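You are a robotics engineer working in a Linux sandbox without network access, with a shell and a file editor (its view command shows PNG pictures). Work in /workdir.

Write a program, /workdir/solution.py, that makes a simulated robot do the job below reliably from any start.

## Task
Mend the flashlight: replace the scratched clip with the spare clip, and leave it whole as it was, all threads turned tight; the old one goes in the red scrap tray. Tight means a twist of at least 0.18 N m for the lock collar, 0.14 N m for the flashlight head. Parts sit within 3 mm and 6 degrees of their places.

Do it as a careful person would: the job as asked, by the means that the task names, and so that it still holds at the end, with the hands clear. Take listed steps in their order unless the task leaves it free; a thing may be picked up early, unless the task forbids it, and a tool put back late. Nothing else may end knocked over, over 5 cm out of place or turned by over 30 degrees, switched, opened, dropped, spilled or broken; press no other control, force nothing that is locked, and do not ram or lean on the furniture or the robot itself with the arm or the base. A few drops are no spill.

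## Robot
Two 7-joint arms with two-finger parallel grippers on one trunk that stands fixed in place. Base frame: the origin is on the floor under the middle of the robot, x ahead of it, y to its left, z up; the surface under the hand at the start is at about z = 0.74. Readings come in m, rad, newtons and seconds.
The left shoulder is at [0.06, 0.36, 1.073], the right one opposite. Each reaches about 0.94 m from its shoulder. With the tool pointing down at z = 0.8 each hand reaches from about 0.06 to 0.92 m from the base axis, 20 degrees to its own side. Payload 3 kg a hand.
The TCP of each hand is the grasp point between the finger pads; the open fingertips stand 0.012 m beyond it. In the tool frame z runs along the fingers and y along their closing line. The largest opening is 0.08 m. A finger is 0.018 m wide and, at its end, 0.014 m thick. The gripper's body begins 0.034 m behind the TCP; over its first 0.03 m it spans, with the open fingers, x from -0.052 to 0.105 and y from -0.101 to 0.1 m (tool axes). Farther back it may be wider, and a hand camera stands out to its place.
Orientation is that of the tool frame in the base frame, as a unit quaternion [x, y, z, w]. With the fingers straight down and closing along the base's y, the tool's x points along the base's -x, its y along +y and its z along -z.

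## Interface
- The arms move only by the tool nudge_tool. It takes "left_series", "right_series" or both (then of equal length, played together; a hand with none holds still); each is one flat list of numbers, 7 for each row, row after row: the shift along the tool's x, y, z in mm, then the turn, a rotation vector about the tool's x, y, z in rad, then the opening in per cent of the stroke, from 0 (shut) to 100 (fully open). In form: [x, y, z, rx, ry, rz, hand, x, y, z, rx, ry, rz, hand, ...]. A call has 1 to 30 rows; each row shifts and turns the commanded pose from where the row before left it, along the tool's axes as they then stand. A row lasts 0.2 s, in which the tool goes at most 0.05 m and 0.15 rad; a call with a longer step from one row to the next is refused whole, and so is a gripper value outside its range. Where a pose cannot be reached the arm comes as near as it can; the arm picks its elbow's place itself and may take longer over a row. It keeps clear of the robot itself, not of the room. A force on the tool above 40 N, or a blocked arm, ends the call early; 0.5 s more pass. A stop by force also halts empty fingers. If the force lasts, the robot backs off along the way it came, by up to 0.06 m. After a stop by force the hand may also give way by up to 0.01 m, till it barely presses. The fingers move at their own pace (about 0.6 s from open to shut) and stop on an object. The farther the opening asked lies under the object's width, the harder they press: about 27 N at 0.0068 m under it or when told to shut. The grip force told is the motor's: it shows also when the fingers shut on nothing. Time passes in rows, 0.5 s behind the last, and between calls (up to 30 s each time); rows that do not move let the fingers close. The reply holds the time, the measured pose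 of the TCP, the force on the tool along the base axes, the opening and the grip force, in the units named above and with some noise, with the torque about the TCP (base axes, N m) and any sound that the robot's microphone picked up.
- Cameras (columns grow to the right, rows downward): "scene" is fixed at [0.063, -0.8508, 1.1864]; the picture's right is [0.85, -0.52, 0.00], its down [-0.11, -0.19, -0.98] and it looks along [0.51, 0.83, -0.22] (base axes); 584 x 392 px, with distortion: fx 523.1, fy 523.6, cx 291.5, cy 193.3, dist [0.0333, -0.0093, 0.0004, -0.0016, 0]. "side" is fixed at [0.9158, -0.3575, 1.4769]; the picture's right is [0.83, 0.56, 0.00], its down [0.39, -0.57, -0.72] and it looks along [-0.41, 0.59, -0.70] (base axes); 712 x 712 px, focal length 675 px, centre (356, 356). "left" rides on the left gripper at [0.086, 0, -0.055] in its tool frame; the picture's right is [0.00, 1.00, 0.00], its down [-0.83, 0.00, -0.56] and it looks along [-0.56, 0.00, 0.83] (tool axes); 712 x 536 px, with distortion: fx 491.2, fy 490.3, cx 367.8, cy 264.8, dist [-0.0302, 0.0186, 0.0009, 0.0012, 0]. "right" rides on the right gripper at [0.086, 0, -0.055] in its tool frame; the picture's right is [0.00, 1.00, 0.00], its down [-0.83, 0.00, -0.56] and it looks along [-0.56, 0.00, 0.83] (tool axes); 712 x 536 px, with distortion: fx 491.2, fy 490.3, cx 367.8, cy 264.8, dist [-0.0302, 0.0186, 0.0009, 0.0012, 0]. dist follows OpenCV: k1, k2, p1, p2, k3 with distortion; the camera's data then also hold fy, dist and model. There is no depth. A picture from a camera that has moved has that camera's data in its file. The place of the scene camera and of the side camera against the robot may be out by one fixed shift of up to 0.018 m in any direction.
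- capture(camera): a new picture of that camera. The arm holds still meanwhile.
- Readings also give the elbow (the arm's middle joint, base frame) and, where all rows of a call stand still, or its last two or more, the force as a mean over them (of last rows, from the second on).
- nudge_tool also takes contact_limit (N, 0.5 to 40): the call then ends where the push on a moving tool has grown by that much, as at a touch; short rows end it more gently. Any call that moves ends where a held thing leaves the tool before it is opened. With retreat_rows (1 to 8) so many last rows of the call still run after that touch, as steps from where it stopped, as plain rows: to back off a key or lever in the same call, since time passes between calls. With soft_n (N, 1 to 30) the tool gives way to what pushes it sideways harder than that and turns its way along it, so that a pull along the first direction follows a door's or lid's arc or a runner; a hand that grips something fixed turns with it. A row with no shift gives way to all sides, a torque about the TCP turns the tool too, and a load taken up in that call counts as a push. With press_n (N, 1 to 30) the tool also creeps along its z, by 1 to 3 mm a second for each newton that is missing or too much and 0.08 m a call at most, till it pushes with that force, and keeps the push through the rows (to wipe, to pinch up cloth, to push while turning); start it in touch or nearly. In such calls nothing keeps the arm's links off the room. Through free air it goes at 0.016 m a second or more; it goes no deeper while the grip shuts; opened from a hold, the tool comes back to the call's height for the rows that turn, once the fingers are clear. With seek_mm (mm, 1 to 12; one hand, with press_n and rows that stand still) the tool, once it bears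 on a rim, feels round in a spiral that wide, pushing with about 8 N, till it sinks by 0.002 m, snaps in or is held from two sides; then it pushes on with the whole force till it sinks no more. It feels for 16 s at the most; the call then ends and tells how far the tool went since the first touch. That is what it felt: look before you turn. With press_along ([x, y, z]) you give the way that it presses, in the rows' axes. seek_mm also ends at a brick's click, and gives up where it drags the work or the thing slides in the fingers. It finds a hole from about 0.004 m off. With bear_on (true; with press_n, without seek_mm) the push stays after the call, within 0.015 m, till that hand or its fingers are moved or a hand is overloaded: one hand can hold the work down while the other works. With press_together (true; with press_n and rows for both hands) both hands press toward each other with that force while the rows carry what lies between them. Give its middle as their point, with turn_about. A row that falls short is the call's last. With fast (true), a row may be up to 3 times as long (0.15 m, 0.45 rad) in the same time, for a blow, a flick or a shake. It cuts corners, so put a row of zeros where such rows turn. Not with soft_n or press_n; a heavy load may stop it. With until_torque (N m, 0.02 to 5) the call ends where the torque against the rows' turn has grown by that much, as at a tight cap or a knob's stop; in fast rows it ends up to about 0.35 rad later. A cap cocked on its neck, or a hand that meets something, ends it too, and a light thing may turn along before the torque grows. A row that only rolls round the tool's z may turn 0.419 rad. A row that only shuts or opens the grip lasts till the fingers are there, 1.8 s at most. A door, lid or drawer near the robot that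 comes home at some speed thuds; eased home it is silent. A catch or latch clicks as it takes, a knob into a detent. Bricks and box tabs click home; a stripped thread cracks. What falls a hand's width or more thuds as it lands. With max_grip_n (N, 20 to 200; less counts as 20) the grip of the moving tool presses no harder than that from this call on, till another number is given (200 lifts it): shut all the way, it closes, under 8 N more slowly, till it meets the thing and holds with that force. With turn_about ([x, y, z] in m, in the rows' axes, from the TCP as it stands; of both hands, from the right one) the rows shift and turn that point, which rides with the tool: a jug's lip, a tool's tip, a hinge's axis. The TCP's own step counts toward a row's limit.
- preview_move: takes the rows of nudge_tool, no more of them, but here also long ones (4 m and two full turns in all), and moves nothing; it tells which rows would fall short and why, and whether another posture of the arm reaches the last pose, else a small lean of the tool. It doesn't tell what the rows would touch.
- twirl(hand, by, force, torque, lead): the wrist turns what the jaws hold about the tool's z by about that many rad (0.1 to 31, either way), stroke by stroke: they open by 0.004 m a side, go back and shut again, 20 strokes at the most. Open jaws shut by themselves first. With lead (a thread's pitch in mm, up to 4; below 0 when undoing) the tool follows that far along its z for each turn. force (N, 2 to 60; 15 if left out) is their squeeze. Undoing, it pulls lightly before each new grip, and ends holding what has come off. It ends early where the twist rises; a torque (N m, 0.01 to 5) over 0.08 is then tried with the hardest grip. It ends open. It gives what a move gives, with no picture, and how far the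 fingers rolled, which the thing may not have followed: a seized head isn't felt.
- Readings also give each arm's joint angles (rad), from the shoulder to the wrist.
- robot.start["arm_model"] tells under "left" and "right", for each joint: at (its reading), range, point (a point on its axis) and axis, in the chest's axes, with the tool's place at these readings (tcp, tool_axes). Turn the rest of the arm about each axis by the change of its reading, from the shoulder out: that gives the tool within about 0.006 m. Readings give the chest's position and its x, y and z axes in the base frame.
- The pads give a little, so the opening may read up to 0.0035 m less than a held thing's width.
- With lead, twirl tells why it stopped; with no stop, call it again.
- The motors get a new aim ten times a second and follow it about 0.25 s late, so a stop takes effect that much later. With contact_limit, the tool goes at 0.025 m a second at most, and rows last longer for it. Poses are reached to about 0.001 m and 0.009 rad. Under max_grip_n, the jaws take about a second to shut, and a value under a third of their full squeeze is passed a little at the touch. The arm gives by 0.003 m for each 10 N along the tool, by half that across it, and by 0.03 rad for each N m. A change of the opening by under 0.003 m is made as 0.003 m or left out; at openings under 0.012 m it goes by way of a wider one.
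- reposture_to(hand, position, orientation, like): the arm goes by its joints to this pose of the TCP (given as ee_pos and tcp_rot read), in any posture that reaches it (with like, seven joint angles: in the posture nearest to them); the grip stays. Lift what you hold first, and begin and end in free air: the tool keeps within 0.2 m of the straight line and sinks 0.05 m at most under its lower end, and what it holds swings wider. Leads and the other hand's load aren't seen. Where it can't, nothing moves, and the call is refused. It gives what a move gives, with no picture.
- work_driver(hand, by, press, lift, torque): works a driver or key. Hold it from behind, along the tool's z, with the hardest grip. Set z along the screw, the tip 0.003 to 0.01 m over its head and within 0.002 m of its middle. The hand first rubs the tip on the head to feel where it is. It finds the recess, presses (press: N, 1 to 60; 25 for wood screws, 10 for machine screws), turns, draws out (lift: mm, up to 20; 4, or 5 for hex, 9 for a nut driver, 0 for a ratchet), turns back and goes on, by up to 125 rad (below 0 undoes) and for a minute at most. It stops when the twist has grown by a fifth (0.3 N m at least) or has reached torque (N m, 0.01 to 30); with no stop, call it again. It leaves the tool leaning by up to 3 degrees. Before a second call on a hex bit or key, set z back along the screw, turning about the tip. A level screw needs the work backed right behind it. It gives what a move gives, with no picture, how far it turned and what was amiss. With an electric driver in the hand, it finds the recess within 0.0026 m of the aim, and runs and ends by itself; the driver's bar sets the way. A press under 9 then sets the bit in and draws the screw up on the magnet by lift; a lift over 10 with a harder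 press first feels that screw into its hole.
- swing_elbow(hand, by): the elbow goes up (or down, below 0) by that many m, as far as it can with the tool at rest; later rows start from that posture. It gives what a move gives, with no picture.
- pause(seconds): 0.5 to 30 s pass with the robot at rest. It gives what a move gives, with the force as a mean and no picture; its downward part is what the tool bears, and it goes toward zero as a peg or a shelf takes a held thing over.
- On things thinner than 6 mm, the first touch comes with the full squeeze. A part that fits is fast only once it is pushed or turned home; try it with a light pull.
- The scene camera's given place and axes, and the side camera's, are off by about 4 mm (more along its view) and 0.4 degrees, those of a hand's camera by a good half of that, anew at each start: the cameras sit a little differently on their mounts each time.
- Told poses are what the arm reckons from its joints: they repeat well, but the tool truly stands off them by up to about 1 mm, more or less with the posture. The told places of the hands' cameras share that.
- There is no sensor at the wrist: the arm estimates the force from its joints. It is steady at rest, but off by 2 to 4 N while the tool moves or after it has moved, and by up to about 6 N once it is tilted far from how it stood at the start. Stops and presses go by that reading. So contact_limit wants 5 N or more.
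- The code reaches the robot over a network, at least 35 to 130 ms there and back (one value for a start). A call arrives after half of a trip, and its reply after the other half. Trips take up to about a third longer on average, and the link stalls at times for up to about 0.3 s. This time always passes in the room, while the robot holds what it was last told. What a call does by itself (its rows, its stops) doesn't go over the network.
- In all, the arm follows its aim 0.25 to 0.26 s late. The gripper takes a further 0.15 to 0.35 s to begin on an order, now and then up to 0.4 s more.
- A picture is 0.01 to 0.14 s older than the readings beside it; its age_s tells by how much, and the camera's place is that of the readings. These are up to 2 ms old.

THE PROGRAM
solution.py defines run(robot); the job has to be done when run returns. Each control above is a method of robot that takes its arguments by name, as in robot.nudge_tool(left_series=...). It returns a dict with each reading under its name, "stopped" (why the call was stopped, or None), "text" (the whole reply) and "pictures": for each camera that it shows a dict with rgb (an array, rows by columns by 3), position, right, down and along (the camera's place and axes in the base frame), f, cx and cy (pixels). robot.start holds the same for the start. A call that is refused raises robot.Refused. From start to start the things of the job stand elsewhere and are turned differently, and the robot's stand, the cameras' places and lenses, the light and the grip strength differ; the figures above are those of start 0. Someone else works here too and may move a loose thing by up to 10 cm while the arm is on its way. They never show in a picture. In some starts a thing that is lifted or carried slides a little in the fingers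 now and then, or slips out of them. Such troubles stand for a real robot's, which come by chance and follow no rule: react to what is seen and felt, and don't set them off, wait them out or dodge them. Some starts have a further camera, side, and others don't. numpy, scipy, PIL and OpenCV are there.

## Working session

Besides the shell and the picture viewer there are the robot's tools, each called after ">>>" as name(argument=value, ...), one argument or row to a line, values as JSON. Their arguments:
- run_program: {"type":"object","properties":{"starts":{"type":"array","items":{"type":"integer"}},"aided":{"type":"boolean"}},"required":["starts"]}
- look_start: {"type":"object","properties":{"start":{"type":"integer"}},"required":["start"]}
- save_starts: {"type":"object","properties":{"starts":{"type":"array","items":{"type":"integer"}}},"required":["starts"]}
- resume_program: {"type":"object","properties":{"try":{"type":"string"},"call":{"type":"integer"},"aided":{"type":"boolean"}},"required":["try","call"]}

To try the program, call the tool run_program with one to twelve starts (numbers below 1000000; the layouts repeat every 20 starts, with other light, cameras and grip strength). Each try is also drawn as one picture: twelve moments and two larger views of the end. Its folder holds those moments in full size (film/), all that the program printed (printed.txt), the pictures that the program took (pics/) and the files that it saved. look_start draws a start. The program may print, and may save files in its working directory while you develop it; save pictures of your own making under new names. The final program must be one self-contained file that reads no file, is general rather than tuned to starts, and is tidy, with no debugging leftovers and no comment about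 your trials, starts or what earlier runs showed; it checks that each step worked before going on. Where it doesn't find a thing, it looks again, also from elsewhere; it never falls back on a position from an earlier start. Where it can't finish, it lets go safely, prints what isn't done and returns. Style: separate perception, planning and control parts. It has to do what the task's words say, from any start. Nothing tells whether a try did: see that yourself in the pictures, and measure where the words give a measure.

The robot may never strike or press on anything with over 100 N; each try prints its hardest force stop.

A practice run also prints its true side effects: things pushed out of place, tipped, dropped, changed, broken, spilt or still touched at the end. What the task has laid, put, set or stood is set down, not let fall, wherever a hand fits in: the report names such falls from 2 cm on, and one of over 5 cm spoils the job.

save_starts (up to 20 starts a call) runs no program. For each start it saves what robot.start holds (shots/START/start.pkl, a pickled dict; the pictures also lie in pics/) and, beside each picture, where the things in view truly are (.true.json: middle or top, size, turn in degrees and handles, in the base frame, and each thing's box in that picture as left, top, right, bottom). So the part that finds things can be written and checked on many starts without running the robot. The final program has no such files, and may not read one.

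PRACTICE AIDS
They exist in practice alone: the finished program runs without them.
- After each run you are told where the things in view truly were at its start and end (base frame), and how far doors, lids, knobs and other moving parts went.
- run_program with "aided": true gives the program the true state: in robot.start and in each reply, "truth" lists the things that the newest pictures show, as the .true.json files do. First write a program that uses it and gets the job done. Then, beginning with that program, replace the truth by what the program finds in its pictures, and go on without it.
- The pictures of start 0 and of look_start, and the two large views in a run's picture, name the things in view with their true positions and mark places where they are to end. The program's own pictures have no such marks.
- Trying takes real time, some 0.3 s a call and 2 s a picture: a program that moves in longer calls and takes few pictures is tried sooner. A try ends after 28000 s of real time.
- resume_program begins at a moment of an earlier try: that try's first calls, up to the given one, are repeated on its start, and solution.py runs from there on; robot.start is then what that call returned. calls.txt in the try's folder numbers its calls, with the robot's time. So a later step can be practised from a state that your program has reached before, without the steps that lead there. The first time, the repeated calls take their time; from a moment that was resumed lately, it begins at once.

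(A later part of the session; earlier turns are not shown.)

```bash
cd /workdir; for s in 155 73 58; do echo "== $s"; grep -nE "INJECT|PRINT|locate|plan_|choose_place|suspects|STOP" runs/043_start$s/log.txt | sed -n '/INJECT/,$p' | cut -c1-260 | head -40; done
```

```text
== 155
207:INJECT spare clip [753.9 44.8 945.6] y1.8 l18.6
208:PRINT Trying again: the right arm was stopped: the held thing left the tool (injected).
221:      suspects ('spare clip', [array([ 935., -302.,  792.]), array([765.,   4., 754.]), array([544., 214., 748.]), array([ 959., -332.,  754.]), array([ 858., -292.,  792.]), array([548., 194., 792.]), array([ 885., -319.,  754.])], {'name': 'spare clip', 
226:      locate ('spare clip', '[774.1 7.4 757.2] y61.1 t89.8', 0.77)
233:      plan_pick None
234:      plan_nip None
235:PRINT Trying again: no hand can get at the spare clip.
247:      suspects ('spare clip', [array([ 935., -300.,  792.]), array([765.,   4., 754.]), array([544., 215., 748.]), array([ 971., -331.,  758.]), array([ 858., -291.,  792.]), array([548., 196., 792.]), array([ 885., -319.,  754.])], {'name': 'spare clip', 
252:      locate ('spare clip', '[774.1 7.5 757.4] y60.5 t89.6', 0.79)
259:      plan_pick None
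260:      plan_nip None
261:PRINT Trying again: no hand can get at the spare clip.
273:      suspects ('spare clip', [array([ 935., -302.,  792.]), array([766.,   4., 754.]), array([544., 215., 748.]), array([ 959., -331.,  754.]), array([ 857., -292.,  792.]), array([548., 196., 792.]), array([ 885., -320.,  754.])], {'name': 'spare clip', 
278:      locate ('spare clip', '[774.1 7.4 757.4] y60.9 t89.8', 0.84)
285:      plan_pick None
286:      plan_nip None
287:PRINT Trying again: no hand can get at the spare clip.
299:      suspects ('spare clip', [array([ 935., -302.,  792.]), array([766.,   4., 754.]), array([545., 214., 748.]), array([ 959., -331.,  754.]), array([ 858., -291.,  792.]), array([ 885., -318.,  754.]), array([548., 195., 792.]), array([545., -66., 758.]
304:      locate ('spare clip', '[774.0 7.1 757.7] y60.9 t90.0', 0.75)
311:      plan_pick None
312:      plan_nip None
313:PRINT Trying again: no hand can get at the spare clip.
325:      suspects ('spare clip', [array([ 935., -301.,  792.]), array([766.,   4., 754.]), array([544., 214., 748.]), array([ 971., -332.,  758.]), array([ 858., -291.,  792.]), array([548., 196., 792.]), array([ 885., -319.,  754.])], {'name': 'spare clip', 
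330:      locate ('spare clip', '[773.9 7.6 757.0] y60.5 t89.6', 0.79)
337:      plan_pick None
338:      plan_nip None
339:PRINT Trying again: no hand can get at the spare clip.
351:      suspects ('spare clip', [array([ 937., -301.,  792.]), array([766.,   4., 754.]), array([544., 214., 748.]), array([ 959., -333.,  754.]), array([ 858., -291.,  792.]), array([548., 196., 792.]), array([ 886., -320.,  754.])], {'name': 'spare clip', 
356:      locate ('spare clip', '[774.2 7.2 757.5] y60.9 t90.0', 0.84)
363:      plan_pick None
364:      plan_nip None
365:PRINT Trying again: no hand can get at the spare clip.
377:      suspects ('spare clip', [array([ 935., -301.,  792.]), array([766.,   4., 754.]), array([544., 215., 748.]), array([ 970., -331.,  758.]), array([ 858., -292.,  792.]), array([548., 196., 792.]), array([ 885., -321.,  754.])], {'name': 'spare clip', 
382:      locate ('spare clip', '[774.0 7.1 757.8] y60.9 t90.0', 0.76)
389:      plan_pick None
390:      plan_nip None
391:PRINT Trying again: no hand can get at the spare clip.
403:      suspects ('spare clip', [array([ 935., -302.,  792.]), array([766.,   4., 754.]), array([544., 213., 748.]), array([ 959., -332.,  754.]), array([548., 195., 792.]), array([ 858., -291.,  792.]), array([ 885., -318.,  754.])], {'name': 'spare clip', 
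408:      locate ('spare clip', '[774.0 7.5 757.7] y60.7 t89.6', 0.76)
415:      plan_pick None
== 73
207:INJECT spare clip [756.4 7.1 946.7] y17.2 l24.6
208:PRINT Trying again: the right arm was stopped: the held thing left the tool (injected).
221:      suspects ('spare clip', [array([ 935., -351.,  792.]), array([ 858., -349.,  792.]), array([ 970., -380.,  758.]), array([530., 171., 748.]), array([ 898., -393.,  748.]), array([548., 153., 792.])], {'name': 'spare clip', 'centre': [0.55, 0.251, 0.0
226:      locate ('spare clip', '[525.8 171.3 718.5] y-177.1 t93.7', 0.27)
231:      locate ('spare clip', '[510.9 158.8 755.8] y57.0 t90.0', 0.38)
237:      locate ('spare clip', '[743.0 20.7 758.1] y97.4 t95.6', 0.47)
244:      suspects ('spare clip', [array([733., -19., 754.]), array([777., -19., 754.]), array([ 848., -428.,  792.]), array([ 875., -458.,  748.]), array([ 952., -455.,  755.]), array([ 920., -431.,  792.]), array([ 879., -383.,  748.]), array([ 859., -364., 
249:      locate ('spare clip', '[740.4 -12.6 750.4] y-0.3 t90.3', 0.52)
254:      locate ('spare clip', '[775.6 -11.5 773.4] y154.9 t81.3', 0.35)
259:      locate ('spare clip', '[699.9 -136.3 793.0] y44.6 t56.3', 0.28)
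266:      suspects ('spare clip', [array([724.,  46., 755.]), array([712.,   3., 754.])], {'name': 'spare clip', 'centre': [0.55, 0.251, 0.03], 'size': [0.035, 0.037, 0.06], 'yaw': 150.0, 'tilt': 180, 'foot_top_z': [0.0, 0.059]})
271:      locate ('spare clip', '[746.6 52.5 764.8] y88.5 t88.8', 0.41)
276:      locate ('spare clip', '[736.5 -10.8 755.3] y-0.3 t97.7', 0.39)
283:      suspects ('spare clip', [array([ 851., -351.,  792.]), array([ 885., -380.,  758.]), array([568., 280., 754.]), array([713.,  39., 754.]), array([721.,  -2., 754.])], {'name': 'spare clip', 'centre': [0.55, 0.251, 0.03], 'size': [0.035, 0.037, 0.06],
290:      suspects ('spare clip', [array([775.,  -7., 755.]), array([735., -19., 754.]), array([ 689., -100.,  754.]), array([ 735., -101.,  754.]), array([ 892., -367.,  748.]), array([884., 224., 792.]), array([877., 263., 754.]), array([ 868., -363.,  792.]
295:      locate ('spare clip', '[685.5 -102.3 753.7] y-95.5 t88.6', 0.47)
302:      suspects ('spare clip', [], {'name': 'spare clip', 'centre': [0.55, 0.251, 0.03], 'size': [0.035, 0.037, 0.06], 'yaw': 150.0, 'tilt': 180, 'foot_top_z': [0.0, 0.059]})
309:      suspects ('spare clip', [array([ 935., -351.,  792.]), array([ 857., -350.,  792.]), array([ 900., -392.,  748.]), array([ 967., -384.,  758.]), array([530., 171., 748.]), array([547., 152., 792.]), array([1023., -429.,  754.])], {'name': 'spare clip
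314:      locate ('spare clip', '[869.8 -386.8 761.0] y-50.3 t98.9', 0.38)
319:      locate ('spare clip', '[882.9 -372.5 758.7] y113.4 t80.7', 0.24)
326:      suspects ('spare clip', [array([735., -20., 754.]), array([777., -20., 754.]), array([ 952., -454.,  755.]), array([ 876., -457.,  748.]), array([ 848., -428.,  792.]), array([ 920., -431.,  792.]), array([ 860., -363.,  792.]), array([ 879., -383., 
331:      locate ('spare clip', '[867.5 -458.0 746.2] y3.6 t80.1', 0.24)
338:      suspects ('spare clip', [array([732.,  49., 755.]), array([712.,   3., 754.]), array([598., 282., 754.])], {'name': 'spare clip', 'centre': [0.55, 0.251, 0.03], 'size': [0.035, 0.037, 0.06], 'yaw': 150.0, 'tilt': 180, 'foot_top_z': [0.0, 0.059]})
343:      locate ('spare clip', '[599.4 299.2 795.2] y-17.4 t89.9', 0.27)
350:      suspects ('spare clip', [array([ 850., -350.,  792.]), array([576., 280., 754.]), array([ 885., -380.,  758.]), array([569., 256., 792.]), array([488., 169., 755.]), array([712.,  39., 754.]), array([721.,  -2., 754.])], {'name': 'spare clip', 'centr
355:      locate ('spare clip', '[609.2 299.9 753.1] y3.5 t12.1', 0.25)
360:      locate ('spare clip', '[877.7 -374.4 756.9] y92.8 t78.1', 0.25)
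367:      suspects ('spare clip', [array([775.,  -7., 755.]), array([734., -18., 754.]), array([ 689., -100.,  754.]), array([ 734., -101.,  754.]), array([ 892., -368.,  748.]), array([883., 224., 792.]), array([876., 263., 754.]), array([595., 375., 755.]), 
374:      suspects ('spare clip', [], {'name': 'spare clip', 'centre': [0.55, 0.251, 0.03], 'size': [0.035, 0.037, 0.06], 'yaw': 150.0, 'tilt': 180, 'foot_top_z': [0.0, 0.059]})
375:PRINT Trying again: the spare clip is nowhere to be seen.
387:      suspects ('spare clip', [array([ 935., -350.,  792.]), array([ 967., -384.,  758.]), array([ 858., -345.,  792.]), array([539., 167., 748.]), array([ 883., -372.,  754.]), array([547., 149., 792.])], {'name': 'spare clip', 'centre': [0.55, 0.251, 0.0
392:      locate ('spare clip', '[523.4 134.6 749.7] y-179.0 t91.2', 0.29)
397:      locate ('spare clip', '[524.5 129.6 755.6] y179.7 t90.2', 0.37)
403:      locate ('spare clip', '[765.7 21.2 757.6] y-68.9 t99.0', 0.49)
410:      suspects ('spare clip', [array([734.,  -9., 755.]), array([776., -20., 754.]), array([ 875., -457.,  748.]), array([ 847., -428.,  792.]), array([ 890., -384.,  748.]), array([ 860., -364.,  792.]), array([ 943., -461.,  754.]), array([ 914., -428., 
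415:      locate ('spare clip', '[743.8 -26.3 755.4] y-85.5 t90.1', 0.32)
420:      locate ('spare clip', '[769.5 -12.5 750.9] y-179.7 t90.8', 0.52)
425:      locate ('spare clip', '[689.6 -88.7 743.2] y-107.1 t95.9', 0.37)
432:      suspects ('spare clip', [array([584., 372., 758.]), array([720.,  40., 754.]), array([605., 423., 754.]), array([596., 395., 792.])], {'name': 'spare clip', 'centre': [0.55, 0.251, 0.03], 'size': [0.035, 0.037, 0.06], 'yaw': 150.0, 'tilt': 180, 'foot
437:      locate ('spare clip', '[722.0 10.6 767.7] y-168.5 t100.8', 0.56)
== 58
202:INJECT spare clip [783.6 11.5 933.0] y3.8 l23.8
203:PRINT Trying again: the right arm was stopped: the held thing left the tool (injected).
216:      suspects ('spare clip', [array([ 936., -301.,  792.]), array([ 970., -330.,  758.]), array([ 858., -293.,  792.]), array([541., 216., 748.]), array([545., 196., 792.]), array([ 885., -320.,  754.]), array([914., -25., 748.])], {'name': 'spare clip', 
221:      locate ('spare clip', '[540.8 243.8 715.0] y34.7 t68.6', 0.41)
226:      locate ('spare clip', '[527.7 212.4 768.2] y22.7 t75.4', 0.52)
231:      locate ('spare clip', '[759.5 65.5 852.9] y-72.4 t68.4', 0.26)
238:      suspects ('spare clip', [array([ 877., -406.,  748.]), array([ 849., -376.,  792.]), array([735.,  31., 754.]), array([777.,  31., 754.]), array([ 885., -332.,  755.]), array([ 953., -404.,  755.]), array([ 920., -379.,  792.]), array([ 858., -313., 
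243:      locate ('spare clip', '[740.6 37.7 750.4] y-0.7 t91.3', 0.52)
248:      locate ('spare clip', '[772.5 35.4 754.9] y-95.2 t109.1', 0.36)
253:      locate ('spare clip', '[636.9 -35.2 765.1] y7.0 t91.9', 0.26)
260:      suspects ('spare clip', [array([722.,  91., 754.]), array([609., 333., 754.]), array([577., 426., 758.])], {'name': 'spare clip', 'centre': [0.913, -0.028, 0.77], 'size': [0.035, 0.037, 0.06], 'yaw': -10.0, 'tilt': 180, 'foot_top_z': [0.74, 0.799]})
265:      locate ('spare clip', '[738.7 99.4 750.8] y0.3 t97.4', 0.41)
271:      locate ('spare clip', '[591.0 316.3 703.5] y-114.9 t59.6', 0.39)
278:      suspects ('spare clip', [array([ 848., -299.,  792.]), array([ 883., -327.,  758.]), array([ 925., -300.,  792.]), array([ 966., -331.,  758.]), array([711.,  88., 754.])], {'name': 'spare clip', 'centre': [0.913, -0.028, 0.77], 'size': [0.035, 0.037
285:      suspects ('spare clip', [array([773.,  40., 755.]), array([732.,  30., 754.]), array([ 940., -311.,  792.]), array([ 971., -332.,  755.]), array([912., -27., 748.]), array([547., 129., 758.]), array([619., 328., 754.]), array([ 889., -317.,  748.]), 
336:      plan_pick None
337:PRINT Trying again: no hand can get at the spare clip.
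382:      plan_pick None
383:PRINT Trying again: no hand can get at the spare clip.
428:      plan_pick None
429:PRINT Trying again: no hand can get at the spare clip.
473:PRINT Trying again: the spare clip is not seen where it should be.
485:      suspects ('spare clip', [array([ 935., -299.,  792.]), array([ 968., -329.,  758.]), array([ 858., -299.,  792.]), array([ 891., -342.,  748.]), array([529., 213., 748.]), array([912., -26., 748.])], {'name': 'spare clip', 'centre': [0.913, -0.028, 0
490:      locate ('spare clip', '[543.0 218.3 680.6] y-90.8 t88.9', 0.45)
496:      locate ('spare clip', '[763.4 71.3 755.2] y-36.7 t104.4', 0.47)
503:      suspects ('spare clip', [array([ 885., -332.,  755.]), array([ 852., -307.,  792.]), array([ 840., -371.,  792.]), array([ 870., -403.,  755.]), array([ 938., -400.,  755.]), array([ 904., -371.,  792.]), array([731.,  49., 754.])], {'name': 'spare c
508:      locate ('spare clip', '[720.9 77.9 770.7] y-172.4 t100.4', 0.57)
515:      suspects ('spare clip', [], {'name': 'spare clip', 'centre': [0.913, -0.028, 0.77], 'size': [0.035, 0.037, 0.06], 'yaw': -10.0, 'tilt': 180, 'foot_top_z': [0.74, 0.799]})
522:      suspects ('spare clip', [array([ 848., -299.,  792.]), array([ 881., -327.,  758.])], {'name': 'spare clip', 'centre': [0.913, -0.028, 0.77], 'size': [0.035, 0.037, 0.06], 'yaw': -10.0, 'tilt': 180, 'foot_top_z': [0.74, 0.799]})
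529:      suspects ('spare clip', [array([773.,  40., 755.]), array([733.,  29., 754.]), array([ 976., -335.,  748.]), array([ 941., -311.,  792.]), array([ 889., -320.,  748.]), array([912., -27., 748.]), array([547., 120., 758.]), array([ 864., -313.,  792.]
535:      locate ('spare clip', '[766.4 41.6 745.0] y-175.7 t102.1', 0.42)
540:      locate ('spare clip', '[725.8 53.0 757.0] y92.0 t92.0', 0.34)
591:      plan_pick None
592:PRINT Trying again: no hand can get at the spare clip.
637:      plan_pick None
638:PRINT Trying again: no hand can get at the spare clip.
683:      plan_pick None
684:PRINT Trying again: no hand can get at the spare clip.
728:PRINT Trying again: the spare clip is not seen where it should be.
740:      suspects ('spare clip', [array([ 935., -299.,  792.]), array([ 965., -332.,  758.]), array([ 857., -299.,  792.]), array([ 891., -342.,  748.]), array([529., 212., 748.]), array([911., -26., 748.])], {'name': 'spare clip', 'centre': [0.913, -0.028, 0
```

```bash
cd /workdir && sed -n '437,470p' runs/043_start73/log.txt | cut -c1-220; echo ...; grep -n "STOP" runs/043_start73/log.txt | cut -c1-220 | tail; echo; sed -n '283,340p' runs/043_start58/log.txt | cut -c1-170; for s in 65 70 77 63 62; do echo "== $s"; grep -nE "INJECT|PRINT|locate|plan_|choose_place" runs/043_start$s/log.txt | sed -n '/INJECT/,$p' | cut -c1-200 | head -16; done
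```

```text
      locate ('spare clip', '[722.0 10.6 767.7] y-168.5 t100.8', 0.56)
#266 t618 r travel<look_down_on<overviews<search [554.1 -11.1 1114.9] y-0.2 l14.1 gap60.3 G0 Fz 0.7 Tz -0.11  
      look v095 #267 look_down_on<overviews<search 
      find_part ('top', '[648.5 47.3 740.0] y0.1 t0.0')
      find_part ('lanyard ring', '[782.0 131.2 740.0] y11.4 t0.0')
      find_part ('grip ring', '[674.5 158.1 740.0] y24.9 t0.0')
      find_tray [715.4 -144.9 740.0] y80.8 t0.0
      suspects ('spare clip', [array([ 849., -351.,  792.]), array([575., 280., 754.]), array([ 886., -380.,  758.]), array([569., 256., 792.]), array([488., 168., 755.]), array([712.,  39., 754.]), array([721.,  -2., 75
#268 t625 r travel<look_down_on<look_closely<search [565.3 268.1 827.3] y82.3 l10.1 gap60.3 G0 Fz 0.2 Tz -0.14  
      look v096 #269 look_down_on<look_closely<search 
#270 t629 r travel<look_down_on<look_closely<search [566.4 270.3 828.2] y-2.3 l10.1 gap60.3 G0 Fz -0.1 Tz -0.1  
      look v097 #271 look_down_on<look_closely<search 
      locate ('spare clip', '[573.0 273.5 752.2] y-169.2 t91.0', 0.33)
#272 t635 r travel<look_down_on<look_closely<search [564.6 251.3 866.2] y81.7 l4.8 gap60.3 G0 Fz 0.9 Tz -0.22  
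      look v098 #273 look_down_on<look_closely<search 
#274 t639 r travel<look_down_on<look_closely<search [564.8 251.2 867.3] y-3.9 l4.4 gap60.3 G0 Fz 1.8 Tz -0.25  
      look v099 #275 look_down_on<look_closely<search 
      locate ('spare clip', '[577.4 274.2 756.7] y-153.1 t95.8', 0.37)
#276 t646 r travel<look_down_on<look_closely<search [487.8 168.8 830.0] y82.7 l0.4 gap60.3 G0 Fz 0.6 Tz -0.18  
      look v100 #277 look_down_on<look_closely<search 
#278 t650 r travel<look_down_on<look_closely<search [487.9 168.2 829.9] y-3.7 l0.1 gap60.3 G0 Fz -0.6 Tz -0.14  
      look v101 #279 look_down_on<look_closely<search 
      locate ('spare clip', '[534.7 170.7 704.0] y84.9 t77.8', 0.28)
#280 t656 r travel<look_down_on<overviews<search [726.0 -148.7 1113.0] y60.1 l11.6 gap60.3 G0 Fz -1.2 Tz -0.07  
      look v102 #281 look_down_on<overviews<search 
      find_part ('top', '[648.9 47.3 740.0] y0.1 t0.0')
      find_part ('lanyard ring', '[782.7 131.0 740.0] y29.2 t0.0')
      find_part ('grip ring', '[675.0 158.3 740.0] y24.9 t0.0')
      find_tray [716.9 -145.2 740.0] y80.6 t0.0
      suspects ('spare clip', [array([776.,  -7., 755.]), array([735., -19., 754.]), array([ 689., -100.,  754.]), array([ 734., -101.,  754.]), array([ 892., -368.,  748.]), array([ 868., -363.,  792.]), array([763., -2
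#282 t662 r travel<look_down_on<look_closely<search [690.2 -98.7 830.5] y127.0 l0.1 gap60.3 G0 Fz -1.5 Tz -0.12  
      look v103 #283 look_down_on<look_closely<search 
#284 t667 r travel<look_down_on<look_closely<search [689.5 -100.2 829.1] y41.7 l0.2 gap60.3 G0 Fz -0.6 Tz -0.17  
      look v104 #285 look_down_on<look_closely<search 
...
64:#52 t103 l lower<set_down<put_on_bench<put [648.8 47.5 773.0] y0.1 l0.3 gap38.5 G45 Fz 0.0 Tz 0.19 STOP the force on the tool changed by as much as was asked; the c 
92:#70 t134 l lower<set_down<put_on_bench<put [782.8 131.5 752.8] y-79.7 l0.5 gap32.2 G45 Fz 0.6 Tz 0.04 STOP the force on the tool changed by as much as was asked; the c 
121:#88 t166 l lower<set_down<put_on_bench<put [674.8 158.3 752.6] y39.9 l0.6 gap40.3 G44 Fz 0.2 Tz 0.13 STOP the force on the tool changed by as much as was asked; the c 
511:#303 t726 l travel<look_down_on<look_closely<search [573.9 380.7 863.3] y-123.9 l3.6 gap47.2 G0 Fz -0.5 Tz -0.17 STOP the force on the tool passed its limit at 44 N (the readings ['stops so far: 1, the hardest at 44 
661:#390 t967 l travel<look_down_on<look_closely<search [572.2 362.6 866.0] y-94.9 l0.3 gap60.1 G0 Fz 0.1 Tz 0.23 STOP the force on the tool passed its limit at 40 N (the readings ['stops so far: 2, the hardest at 44 N']

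      find_part ('grip ring', False)
      find_tray [659.4 -81.1 740.0] y90.0 t0.0
      suspects ('spare clip', [array([773.,  40., 755.]), array([732.,  30., 754.]), array([ 940., -311.,  792.]), array([ 971., -332.,  755.]), array([912., -27., 748.])
#183 t390 l travel<look_down_on<overviews<search [733.6 176.2 1113.4] y-59.7 l11.7 gap47.9 G0 Fz -0.5 Tz -0.09  
      look v055 #184 look_down_on<overviews<search 
      find_part ('top', '[658.4 124.8 740.0] y-20.2 t0.0')
      find_part ('lanyard ring', '[791.0 202.0 740.0] y-20.8 t0.0')
      find_part ('grip ring', '[711.6 223.5 740.0] y5.2 t0.0')
      find_tray [659.7 -78.3 740.0] y89.8 t0.0
      measure_leg (False, '[878.0 15.3 816.0] y-37.3 t0.0')
#185 t394 l travel<look_down_on<overviews<survey<take [658.2 43.8 1113.8] y-0.3 l13.3 gap47.9 G0 Fz -0.7 Tz 0.09  
      look v056 #186 look_down_on<overviews<survey<take 
      find_part ('top', '[658.4 124.3 740.0] y-20.2 t0.0')
      find_part ('lanyard ring', '[791.1 201.4 740.0] y-21.9 t0.0')
      find_part ('grip ring', '[711.7 222.9 740.0] y5.2 t0.0')
      find_part ('spare clip', False)
      find_tray [659.1 -80.6 740.0] y89.8 t0.0
#187 t396 l travel<look_down_on<overviews<survey<take [632.5 -88.5 1109.5] y-0.4 l8.8 gap47.9 G0 Fz -0.2 Tz 0.11  
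      look v057 #188 look_down_on<overviews<survey<take 
      find_part ('top', '[658.4 124.7 740.0] y-20.2 t0.0')
      find_part ('lanyard ring', '[791.6 202.0 740.0] y-22.1 t0.0')
      find_part ('grip ring', False)
      find_part ('spare clip', False)
      find_tray [658.8 -80.8 740.0] y90.0 t0.0
#189 t400 l travel<look_down_on<overviews<survey<take [684.6 190.3 1114.8] y0.1 l14.1 gap47.9 G0 Fz -1.6 Tz 0.08  
      look v058 #190 look_down_on<overviews<survey<take 
      find_part ('top', False)
      find_part ('lanyard ring', '[791.3 201.6 740.0] y-20.6 t0.0')
      find_part ('grip ring', '[711.8 222.9 740.0] y5.2 t0.0')
      find_part ('spare clip', False)
      find_tray [659.4 -82.9 740.0] y90.3 t0.0
#191 t402 l travel<look_down_on<overviews<survey<take [554.6 40.7 1114.2] y-0.3 l14.5 gap47.9 G0 Fz -2.0 Tz 0.09  
      look v059 #192 look_down_on<overviews<survey<take 
      find_part ('top', '[658.5 124.7 740.0] y-20.2 t0.0')
      find_part ('lanyard ring', '[791.4 202.1 740.0] y-21.1 t0.0')
      find_part ('grip ring', '[712.0 223.5 740.0] y5.2 t0.0')
      find_part ('spare clip', False)
      find_tray [659.2 -80.1 740.0] y90.2 t0.0
#193 t406 l travel<look_down_on<overviews<survey<take [705.2 -57.1 1111.0] y60.0 l17.3 gap47.9 G0 Fz -0.9 Tz 0.15  
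      look v060 #194 look_down_on<overviews<survey<take 
      find_part ('top', '[658.4 124.6 740.0] y-20.2 t0.0')
      find_part ('lanyard ring', '[791.1 201.8 740.0] y-21.1 t0.0')
      find_part ('grip ring', False)
      find_part ('spare clip', False)
      find_tray [659.5 -80.9 740.0] y90.0 t0.0
#195 t411 l travel<look_down_on<overviews<survey<take [732.9 176.1 1113.6] y-59.8 l12.2 gap47.9 G0 Fz 0.3 Tz -0.12  
      look v061 #196 look_down_on<overviews<survey<take 
      find_part ('top', '[659.2 124.6 740.0] y-20.2 t0.0')
      find_part ('lanyard ring', '[791.8 201.9 740.0] y-20.8 t0.0')
      find_part ('grip ring', '[712.3 223.3 740.0] y5.2 t0.0')
      measure_leg (False, '[878.8 15.3 816.0] y-37.3 t0.0')
      find_part ('spare clip', '[878.8 15.3 816.0] y-37.3 t0.0')
      find_tray [660.5 -78.5 740.0] y89.8 t0.0
      plan_pick None
PRINT Trying again: no hand can get at the spare clip.
#197 t413 l set_fingers<back_off [732.9 176.0 1113.5] y-59.7 l12.2 gap59.9 G0 Fz 0.2 Tz -0.11  
#198 t416 l travel<look_down_on<overviews<survey<take [658.5 43.5 1116.0] y0.1 l13.3 gap59.9 G0 Fz -0.5 Tz 0.1  
      look v062 #199 look_down_on<overviews<survey<take 
== 65
214:INJECT spare clip [753.7 21.0 878.8] y-29.8 l11.6
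215:PRINT Trying again: the spare clip slipped out.
228:      plan_pick ('grip ring', 'right', '[-0.7 -0.2 13.7] y15.0 l10.0', 'world', '[590.7 113.4 753.7] y20.3 l10.0')
232:      plan_pick ('grip ring', 'right', '[-0.7 -0.2 13.7] y15.0 l10.0', 'world', '[590.6 177.0 753.7] y20.3 l10.0')
241:      choose_place ('flashlight', '[754.6 20.0 849.0] y1.6 t0.0', 'tool', '[753.6 19.8 862.7] y16.4 l10.3')
246:      choose_place ('flashlight', '[754.9 19.6 849.0] y1.6 t0.0', 'tool', '[753.5 19.2 862.7] y16.4 l10.8')
264:      plan_pick ('lanyard ring', 'left', '[0.0 0.0 12.7] y-90.0 l0.0', 'world', '[794.6 152.8 752.7] y-139.7 l0.0')
275:      choose_place ('flashlight', '[754.5 19.9 857.0] y2.0 t0.0', 'tool', '[754.5 20.4 870.0] y-88.1 l0.2')
280:      choose_place ('flashlight', '[754.4 19.6 857.0] y2.0 t0.0', 'tool', '[754.4 20.5 870.0] y-87.9 l0.8')
297:      plan_pick ('top', 'left', '[0.0 0.0 33.0] y-15.0 l0.0', 'world', '[686.7 136.8 773.0] y-15.2 l0.0')
306:      choose_place ('flashlight', '[754.5 19.4 863.0] y180.0 t0.0', 'tool', '[754.7 19.4 895.7] y165.1 l0.2')
311:      choose_place ('flashlight', '[754.5 19.3 863.0] y180.0 t0.0', 'tool', '[754.4 19.3 895.8] y165.1 l0.1')
501:PRINT The flashlight is mended.
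== 70
152:INJECT scratched clip [743.8 56.8 955.3] y-12.6 l20.3
153:PRINT Trying again: the left arm was stopped: the held thing left the tool (injected).
173:      locate ('scratched clip', '[773.4 -23.5 757.5] y167.2 t91.0', 0.74)
182:      plan_pick None
183:      plan_nip ('scratched clip', 'right', '[773.4 -23.5 757.5] y167.2 t91.0', 'world', '[760.6 -19.4 771.9] y-45.0 l0.0', 'open 22')
200:      choose_place ('bench', '[574.4 180.8 757.4] y72.8 t91.7', 'tool', '[579.3 193.1 772.0] y-140.0 l1.3')
225:      locate ('scratched clip', '[571.6 182.4 757.6] y42.0 t89.5', 0.68)
234:      plan_pick ('scratched clip', 'right', '[2.4 -3.0 4.4] y129.3 l75.0', 'world', '[568.7 185.6 761.5] y132.4 l14.5')
240:      choose_place ('tray', '[684.1 -80.6 769.5] y-98.1 t79.9', 'tool', '[688.0 -80.6 773.5] y0.0 l5.0')
266:      plan_pick ('spare clip', 'right', '[-1.2 -0.0 8.5] y0.0 l18.0', 'world', '[811.7 -82.1 824.5] y-12.7 l18.0')
277:      choose_place ('flashlight', '[754.8 70.0 845.0] y2.6 t0.0', 'tool', '[753.8 70.0 853.2] y2.7 l18.1')
282:      choose_place ('flashlight', '[754.8 70.1 845.0] y2.6 t0.0', 'tool', '[753.6 70.1 853.5] y3.6 l17.2')
288:INJECT spare clip [753.4 70.3 901.9] y3.7 l17.3
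289:PRINT Trying again: the spare clip met something above the neck.
302:      plan_pick ('grip ring', 'left', '[0.0 0.0 12.3] y15.0 l0.0', 'world', '[811.2 165.7 752.3] y20.0 l0.0')
313:      choose_place ('flashlight', '[754.9 70.0 849.0] y2.6 t0.0', 'tool', '[755.0 70.0 861.7] y17.6 l0.1')
== 77
198:INJECT spare clip [705.3 -29.3 904.0] y1.6 l0.8
199:PRINT Trying again: the spare clip met something above the neck.
212:      plan_pick ('grip ring', 'right', '[0.0 0.0 12.3] y-15.0 l0.0', 'world', '[593.2 -143.1 752.3] y-40.4 l0.0')
216:      plan_pick ('grip ring', 'right', '[0.0 0.0 12.3] y105.0 l0.0', 'world', '[643.8 -140.2 752.3] y79.6 l0.0')
225:      choose_place ('flashlight', '[705.2 -29.8 849.0] y1.2 t0.0', 'tool', '[705.1 -29.5 862.0] y106.3 l0.1')
230:      choose_place ('flashlight', '[705.6 -30.2 849.0] y1.2 t0.0', 'tool', '[705.7 -30.5 862.0] y106.3 l0.2')
248:      plan_pick ('lanyard ring', 'right', '[0.0 0.0 12.7] y90.0 l0.0', 'world', '[624.5 113.0 752.7] y100.2 l0.0')
257:      choose_place ('flashlight', '[705.2 -30.2 857.0] y1.6 t0.0', 'tool', '[705.2 -29.8 869.8] y91.8 l0.0')
262:INJECT lanyard ring [642.7 64.2 858.9] y97.5 l0.3
263:PRINT Trying again: the right arm was stopped: the held thing left the tool (injected).
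279:      locate ('lanyard ring', '[647.7 65.9 740.3] y-0.7 t0.5', 0.97)
285:      plan_pick ('lanyard ring', 'left', '[0.0 0.0 12.7] y-90.0 l0.0', 'world', '[648.2 65.4 752.7] y-89.9 l0.0')
305:      choose_place ('flashlight', '[705.3 -30.0 857.0] y1.6 t0.0', 'tool', '[705.4 -29.6 869.9] y-88.3 l0.4')
310:      choose_place ('flashlight', '[705.3 -30.0 857.0] y1.6 t0.0', 'tool', '[705.2 -29.6 870.0] y-88.3 l0.3')
327:      plan_pick ('top', 'left', '[0.0 0.0 33.0] y15.0 l0.0', 'world', '[595.7 -30.3 773.0] y14.8 l0.0')
336:      choose_place ('flashlight', '[705.1 -29.9 863.0] y0.0 t0.0', 'tool', '[704.7 -29.9 896.1] y14.7 l0.3')
== 63
151:INJECT scratched clip [696.5 -2.1 945.7] y-85.4 l22.8
152:PRINT Trying again: the left arm was stopped: the held thing left the tool (injected).
172:      locate ('scratched clip', '[676.3 36.2 757.8] y109.3 t90.2', 0.63)
181:      plan_pick ('scratched clip', 'left', '[2.6 2.9 -0.8] y-132.0 l100.0', 'world', '[675.6 35.9 761.8] y19.5 l9.8')
187:      choose_place ('tray', '[633.5 -80.0 761.6] y-94.6 t94.9', 'tool', '[633.9 -80.0 765.8] y-180.0 l4.9')
214:      plan_pick ('spare clip', 'right', '[-0.8 -0.2 7.9] y15.0 l12.0', 'world', '[772.6 -163.9 823.9] y14.2 l12.0')
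231:      plan_pick ('spare clip', 'right', '[-1.2 -0.0 8.5] y0.0 l18.0', 'world', '[773.4 -164.8 824.5] y24.8 l18.0')
242:      choose_place ('flashlight', '[755.5 70.3 845.0] y1.8 t0.0', 'tool', '[754.1 70.3 853.4] y1.8 l18.1')
247:      choose_place ('flashlight', '[755.7 70.5 845.0] y1.8 t0.0', 'tool', '[753.7 70.5 853.8] y1.2 l17.6')
252:INJECT spare clip [754.2 70.4 922.1] y0.9 l17.7
253:PRINT Trying again: the right arm was stopped: the held thing left the tool (injected).
266:      plan_pick ('grip ring', 'left', '[0.0 0.0 12.3] y15.0 l0.0', 'world', '[714.5 225.6 752.3] y20.3 l0.0')
277:      choose_place ('flashlight', '[755.4 70.4 849.0] y1.8 t0.0', 'tool', '[755.1 70.3 861.6] y16.8 l0.2')
282:      choose_place ('flashlight', '[754.6 69.5 849.0] y1.8 t0.0', 'tool', '[753.8 69.4 861.6] y16.8 l0.6')
300:      plan_pick ('lanyard ring', 'left', '[0.0 0.0 12.7] y62.0 l0.0', 'world', '[791.7 203.5 752.7] y40.0 l0.0')
309:      choose_place ('flashlight', '[754.7 69.3 857.0] y1.9 t0.0', 'tool', '[755.1 70.1 869.6] y63.9 l0.2')
== 62
199:INJECT spare clip [754.4 169.2 932.9] y1.0 l5.5
200:PRINT Trying again: the left arm was stopped: the held thing left the tool (injected).
213:      plan_pick ('grip ring', 'left', '[0.0 0.0 12.3] y15.0 l0.0', 'world', '[712.4 323.7 752.3] y20.0 l0.0')
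222:      choose_place ('flashlight', '[755.2 169.6 849.0] y1.2 t0.0', 'tool', '[755.4 169.6 861.7] y16.2 l0.1')
227:INJECT grip ring [722.1 291.2 848.2] y19.3 l0.3
228:PRINT Trying again: the left arm was stopped: the held thing left the tool (injected).
245:      locate ('grip ring', '[722.4 291.1 739.8] y-1.8 t1.2', 0.97)
252:      plan_pick ('grip ring', 'left', '[0.5 0.5 13.7] y-135.0 l10.0', 'world', '[722.2 291.7 753.7] y-136.8 l10.0')
261:      choose_place ('flashlight', '[755.3 169.6 849.0] y1.2 t0.0', 'tool', '[756.1 170.4 863.0] y-133.8 l10.2')
266:      choose_place ('flashlight', '[755.2 169.9 849.0] y1.2 t0.0', 'tool', '[756.2 170.9 862.9] y-133.6 l10.6')
284:      plan_pick ('lanyard ring', 'left', '[0.0 0.0 12.7] y62.0 l0.0', 'world', '[793.0 302.8 752.7] y41.2 l0.0')
293:      choose_place ('flashlight', '[755.5 169.9 857.0] y2.1 t0.0', 'tool', '[755.4 169.6 869.6] y64.4 l0.1')
298:      choose_place ('flashlight', '[755.5 169.5 857.0] y2.1 t0.0', 'tool', '[755.2 169.0 869.6] y63.8 l0.8')
315:      plan_pick ('top', 'left', '[0.0 0.0 33.0] y15.0 l0.0', 'world', '[659.2 225.1 773.0] y-5.0 l0.0')
324:      choose_place ('flashlight', '[755.6 169.5 863.0] y0.0 t0.0', 'tool', '[755.8 169.6 895.7] y15.0 l0.2')
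329:      choose_place ('flashlight', '[755.3 169.7 863.0] y0.0 t0.0', 'tool', '[755.2 169.7 895.7] y15.0 l0.1')
```

View /workdir/runs/043_start73/film.png

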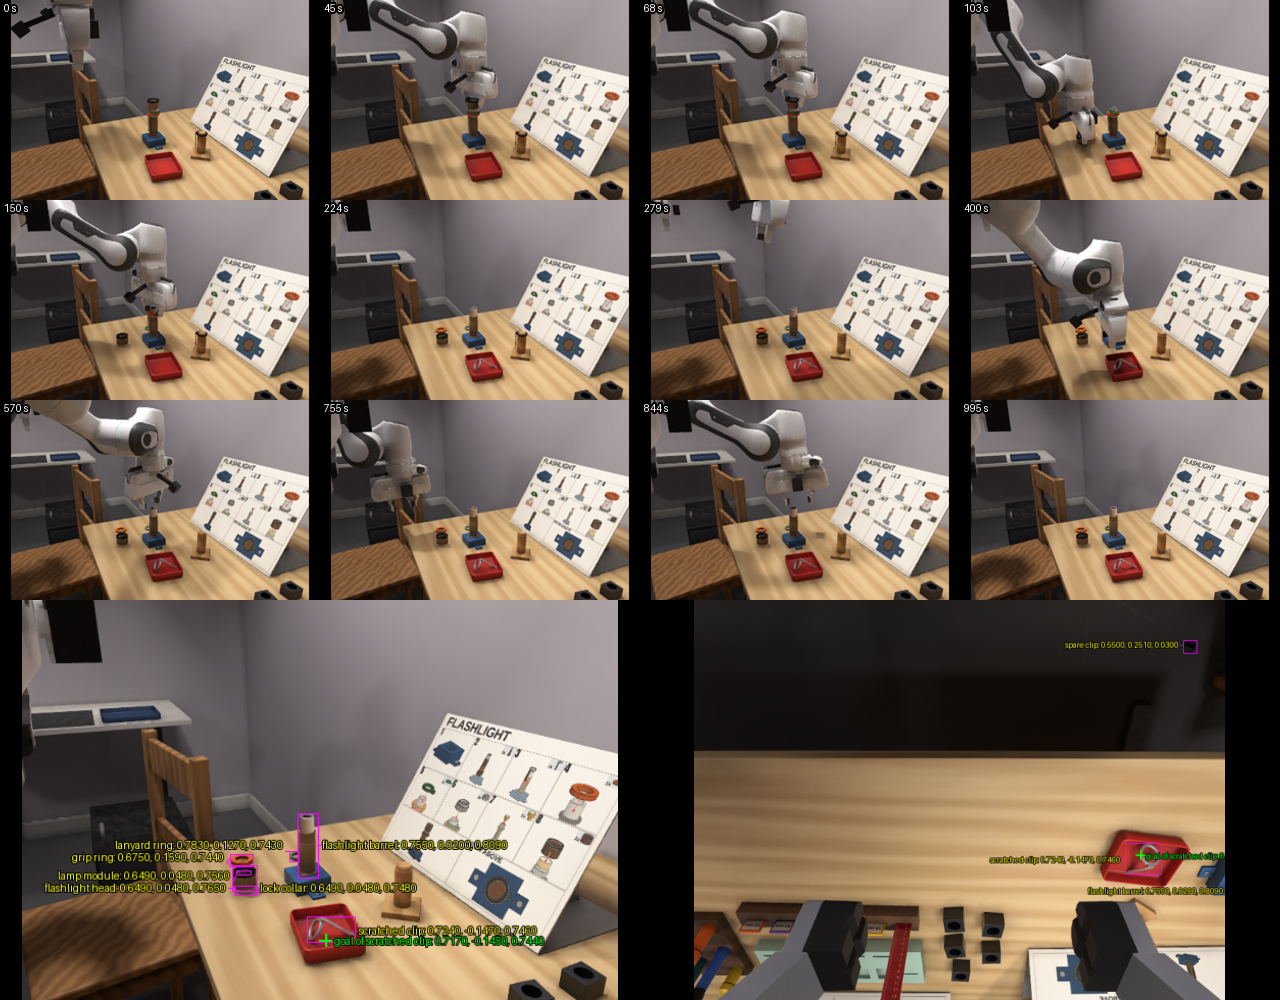

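```bash
cd /workdir && sed -n '500,514p;655,690p' runs/043_start73/log.txt | cut -c1-200 | grep -v find_part
```

```text
#298 t708 r travel<look_down_on<look_closely<search [863.0 -461.1 822.8] y84.0 l10.3 gap60.3 G0 Fz 2.3 Tz -0.11  
      look v111 #299 look_down_on<look_closely<search 
      locate ('spare clip', '[852.3 -442.8 743.7] y95.3 t93.1', 0.39)
#300 t715 r travel<look_down_on<overviews<search [625.3 93.2 1106.1] y0.5 l8.7 gap60.3 G0 Fz -0.8 Tz -0.17  
      look v112 #301 look_down_on<overviews<search 
      find_tray [715.8 -146.9 740.0] y80.3 t0.0
      suspects ('spare clip', [array([583., 375., 758.]), array([724.,  45., 755.]), array([712.,   4., 754.]), array([605., 421., 754.])], {'name': 'spare clip', 'centre': [0.55, 0.251, 0.03], 'size'
#302 t721 r travel<stand_aside<use<look_closely<search [400.7 -420.1 1119.1] y0.1 l0.4 gap60.3 G0 Fz 0.4 Tz -0.06  
#303 t726 l travel<look_down_on<look_closely<search [573.9 380.7 863.3] y-123.9 l3.6 gap47.2 G0 Fz -0.5 Tz -0.17 STOP the force on the tool passed its limit at 44 N (the readings ['stops so far: 1, th
PRINT Trying again: the left arm was stopped: stopped in row 22 (left hand): the force on the tool passed its limit at 44 N (the readings are from after the stop); the commanded pose is now the measur
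#304 t728 l set_fingers<back_off [570.8 381.5 862.4] y-124.2 l3.9 gap59.0 G0 Fz 2.2 Tz -0.06  ['stops so far: 1, the hardest at 44 N']
#305 t730 l retreat<back_off [575.5 380.8 924.4] y-123.2 l3.3 gap60.1 G0 Fz -1.1 Tz 0.06  ['stops so far: 1, the hardest at 44 N']
      find_tray [716.8 -147.1 740.0] y80.9 t0.0
      suspects ('spare clip', [array([594., 355., 758.]), array([633., 423., 748.]), array([627., 389., 792.]), array([724.,  45., 755.]), array([716.,   5., 758.])], {'name': 'spare clip', 'centre': 
#389 t962 r travel<stand_aside<use<look_closely<search [399.6 -420.0 1119.8] y0.1 l0.1 gap60.3 G0 Fz -0.7 Tz -0.04  ['stops so far: 1, the hardest at 44 N']
#390 t967 l travel<look_down_on<look_closely<search [572.2 362.6 866.0] y-94.9 l0.3 gap60.1 G0 Fz 0.1 Tz 0.23 STOP the force on the tool passed its limit at 40 N (the readings ['stops so far: 2, the h
PRINT Trying again: the left arm was stopped: stopped in row 20 (left hand): the force on the tool passed its limit at 40 N (the readings are from after the stop); the commanded pose is now the measur
#391 t968 l set_fingers<back_off [572.3 362.7 866.4] y-94.8 l0.4 gap60.1 G0 Fz 0.6 Tz 0.22  ['stops so far: 2, the hardest at 44 N']
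#392 t970 l retreat<back_off [571.7 362.4 926.5] y-94.8 l0.4 gap60.1 G0 Fz -2.5 Tz -0.07  ['stops so far: 2, the hardest at 44 N']
#393 t974 l travel<look_down_on<search [740.2 46.0 949.4] y-6.8 l0.9 gap60.1 G0 Fz 0.8 Tz 0.14  ['stops so far: 2, the hardest at 44 N']
PRINT Trying again: the left arm fell short of its aim.
#394 t975 l set_fingers<back_off [740.1 46.0 949.8] y-6.9 l0.9 gap60.1 G0 Fz 0.8 Tz 0.15  ['stops so far: 2, the hardest at 44 N']
#395 t976 l retreat<back_off [740.5 47.2 959.7] y-6.4 l0.9 gap60.1 G0 Fz -1.3 Tz 0.11  ['stops so far: 2, the hardest at 44 N']
#396 t977 l travel<look_down_on<search [740.4 47.2 959.6] y-6.4 l0.9 gap60.1 G0 Fz -1.0 Tz 0.12  ['stops so far: 2, the hardest at 44 N']
PRINT Trying again: the left arm fell short of its aim.
#397 t978 l set_fingers<back_off [740.4 47.2 959.7] y-6.4 l0.9 gap60.1 G0 Fz -1.0 Tz 0.12  ['stops so far: 2, the hardest at 44 N']
#398 t979 l retreat<back_off [740.9 48.5 969.3] y-6.1 l1.2 gap60.1 G0 Fz -0.3 Tz -0.03  ['stops so far: 2, the hardest at 44 N']
#399 t980 l travel<look_down_on<search [741.3 48.3 968.8] y-5.5 l1.3 gap60.1 G0 Fz 0.0 Tz 0.19  ['stops so far: 2, the hardest at 44 N']
PRINT Trying again: the left arm fell short of its aim.
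#400 t981 l set_fingers<back_off [741.3 48.3 968.8] y-5.6 l1.3 gap60.1 G0 Fz -0.1 Tz 0.19  ['stops so far: 2, the hardest at 44 N']
#401 t982 l retreat<back_off [741.9 49.7 977.4] y-5.6 l1.3 gap60.1 G0 Fz -2.1 Tz 0.3  ['stops so far: 2, the hardest at 44 N']
#402 t983 l travel<look_down_on<search [742.1 49.7 976.2] y-5.5 l1.3 gap60.1 G0 Fz -0.3 Tz 0.22  ['stops so far: 2, the hardest at 44 N']
PRINT Trying again: the left arm fell short of its aim.
#403 t984 l set_fingers<back_off [742.1 49.7 976.3] y-5.6 l1.3 gap60.1 G0 Fz -0.2 Tz 0.22  ['stops so far: 2, the hardest at 44 N']
#404 t985 l retreat<back_off [742.6 51.4 985.1] y-5.1 l1.3 gap60.1 G0 Fz -0.7 Tz 0.06  ['stops so far: 2, the hardest at 44 N']
#405 t986 l travel<look_down_on<search [742.1 50.8 984.9] y-5.1 l1.3 gap60.1 G0 Fz -0.2 Tz 0.02  ['stops so far: 2, the hardest at 44 N']
PRINT Trying again: the left arm fell short of its aim.
#406 t986 l set_fingers<back_off [742.2 51.0 984.7] y-5.0 l1.2 gap60.1 G0 Fz -0.6 Tz 0.0  ['stops so far: 2, the hardest at 44 N']
#407 t988 l retreat<back_off [743.4 53.6 993.5] y-4.5 l1.8 gap60.1 G0 Fz -0.1 Tz -0.02  ['stops so far: 2, the hardest at 44 N']
#408 t988 l travel<look_down_on<search [743.4 53.2 991.9] y-4.5 l1.8 gap60.1 G0 Fz -0.2 Tz 0.11  ['stops so far: 2, the hardest at 44 N']
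#409 t989 l set_fingers<back_off<give_up [743.4 52.8 991.9] y-4.5 l1.8 gap60.1 G0 Fz -0.4 Tz 0.1  ['stops so far: 2, the hardest at 44 N']
#410 t990 l retreat<back_off<give_up [743.8 54.9 1001.2] y-4.5 l1.8 gap60.1 G0 Fz -1.9 Tz 0.2  ['stops so far: 2, the hardest at 44 N']
#411 t994 l travel<stand_aside<give_up [399.1 419.4 1118.7] y0.3 l0.2 gap60.1 G0 Fz -0.7 Tz 0.13  ['stops so far: 2, the hardest at 44 N']
PRINT Stopped: the left arm fell short of its aim. Not done: fit the spare clip; put back the grip ring; put back the lanyard ring; put back the top; screw the top tight; see that the scratched clip i
```

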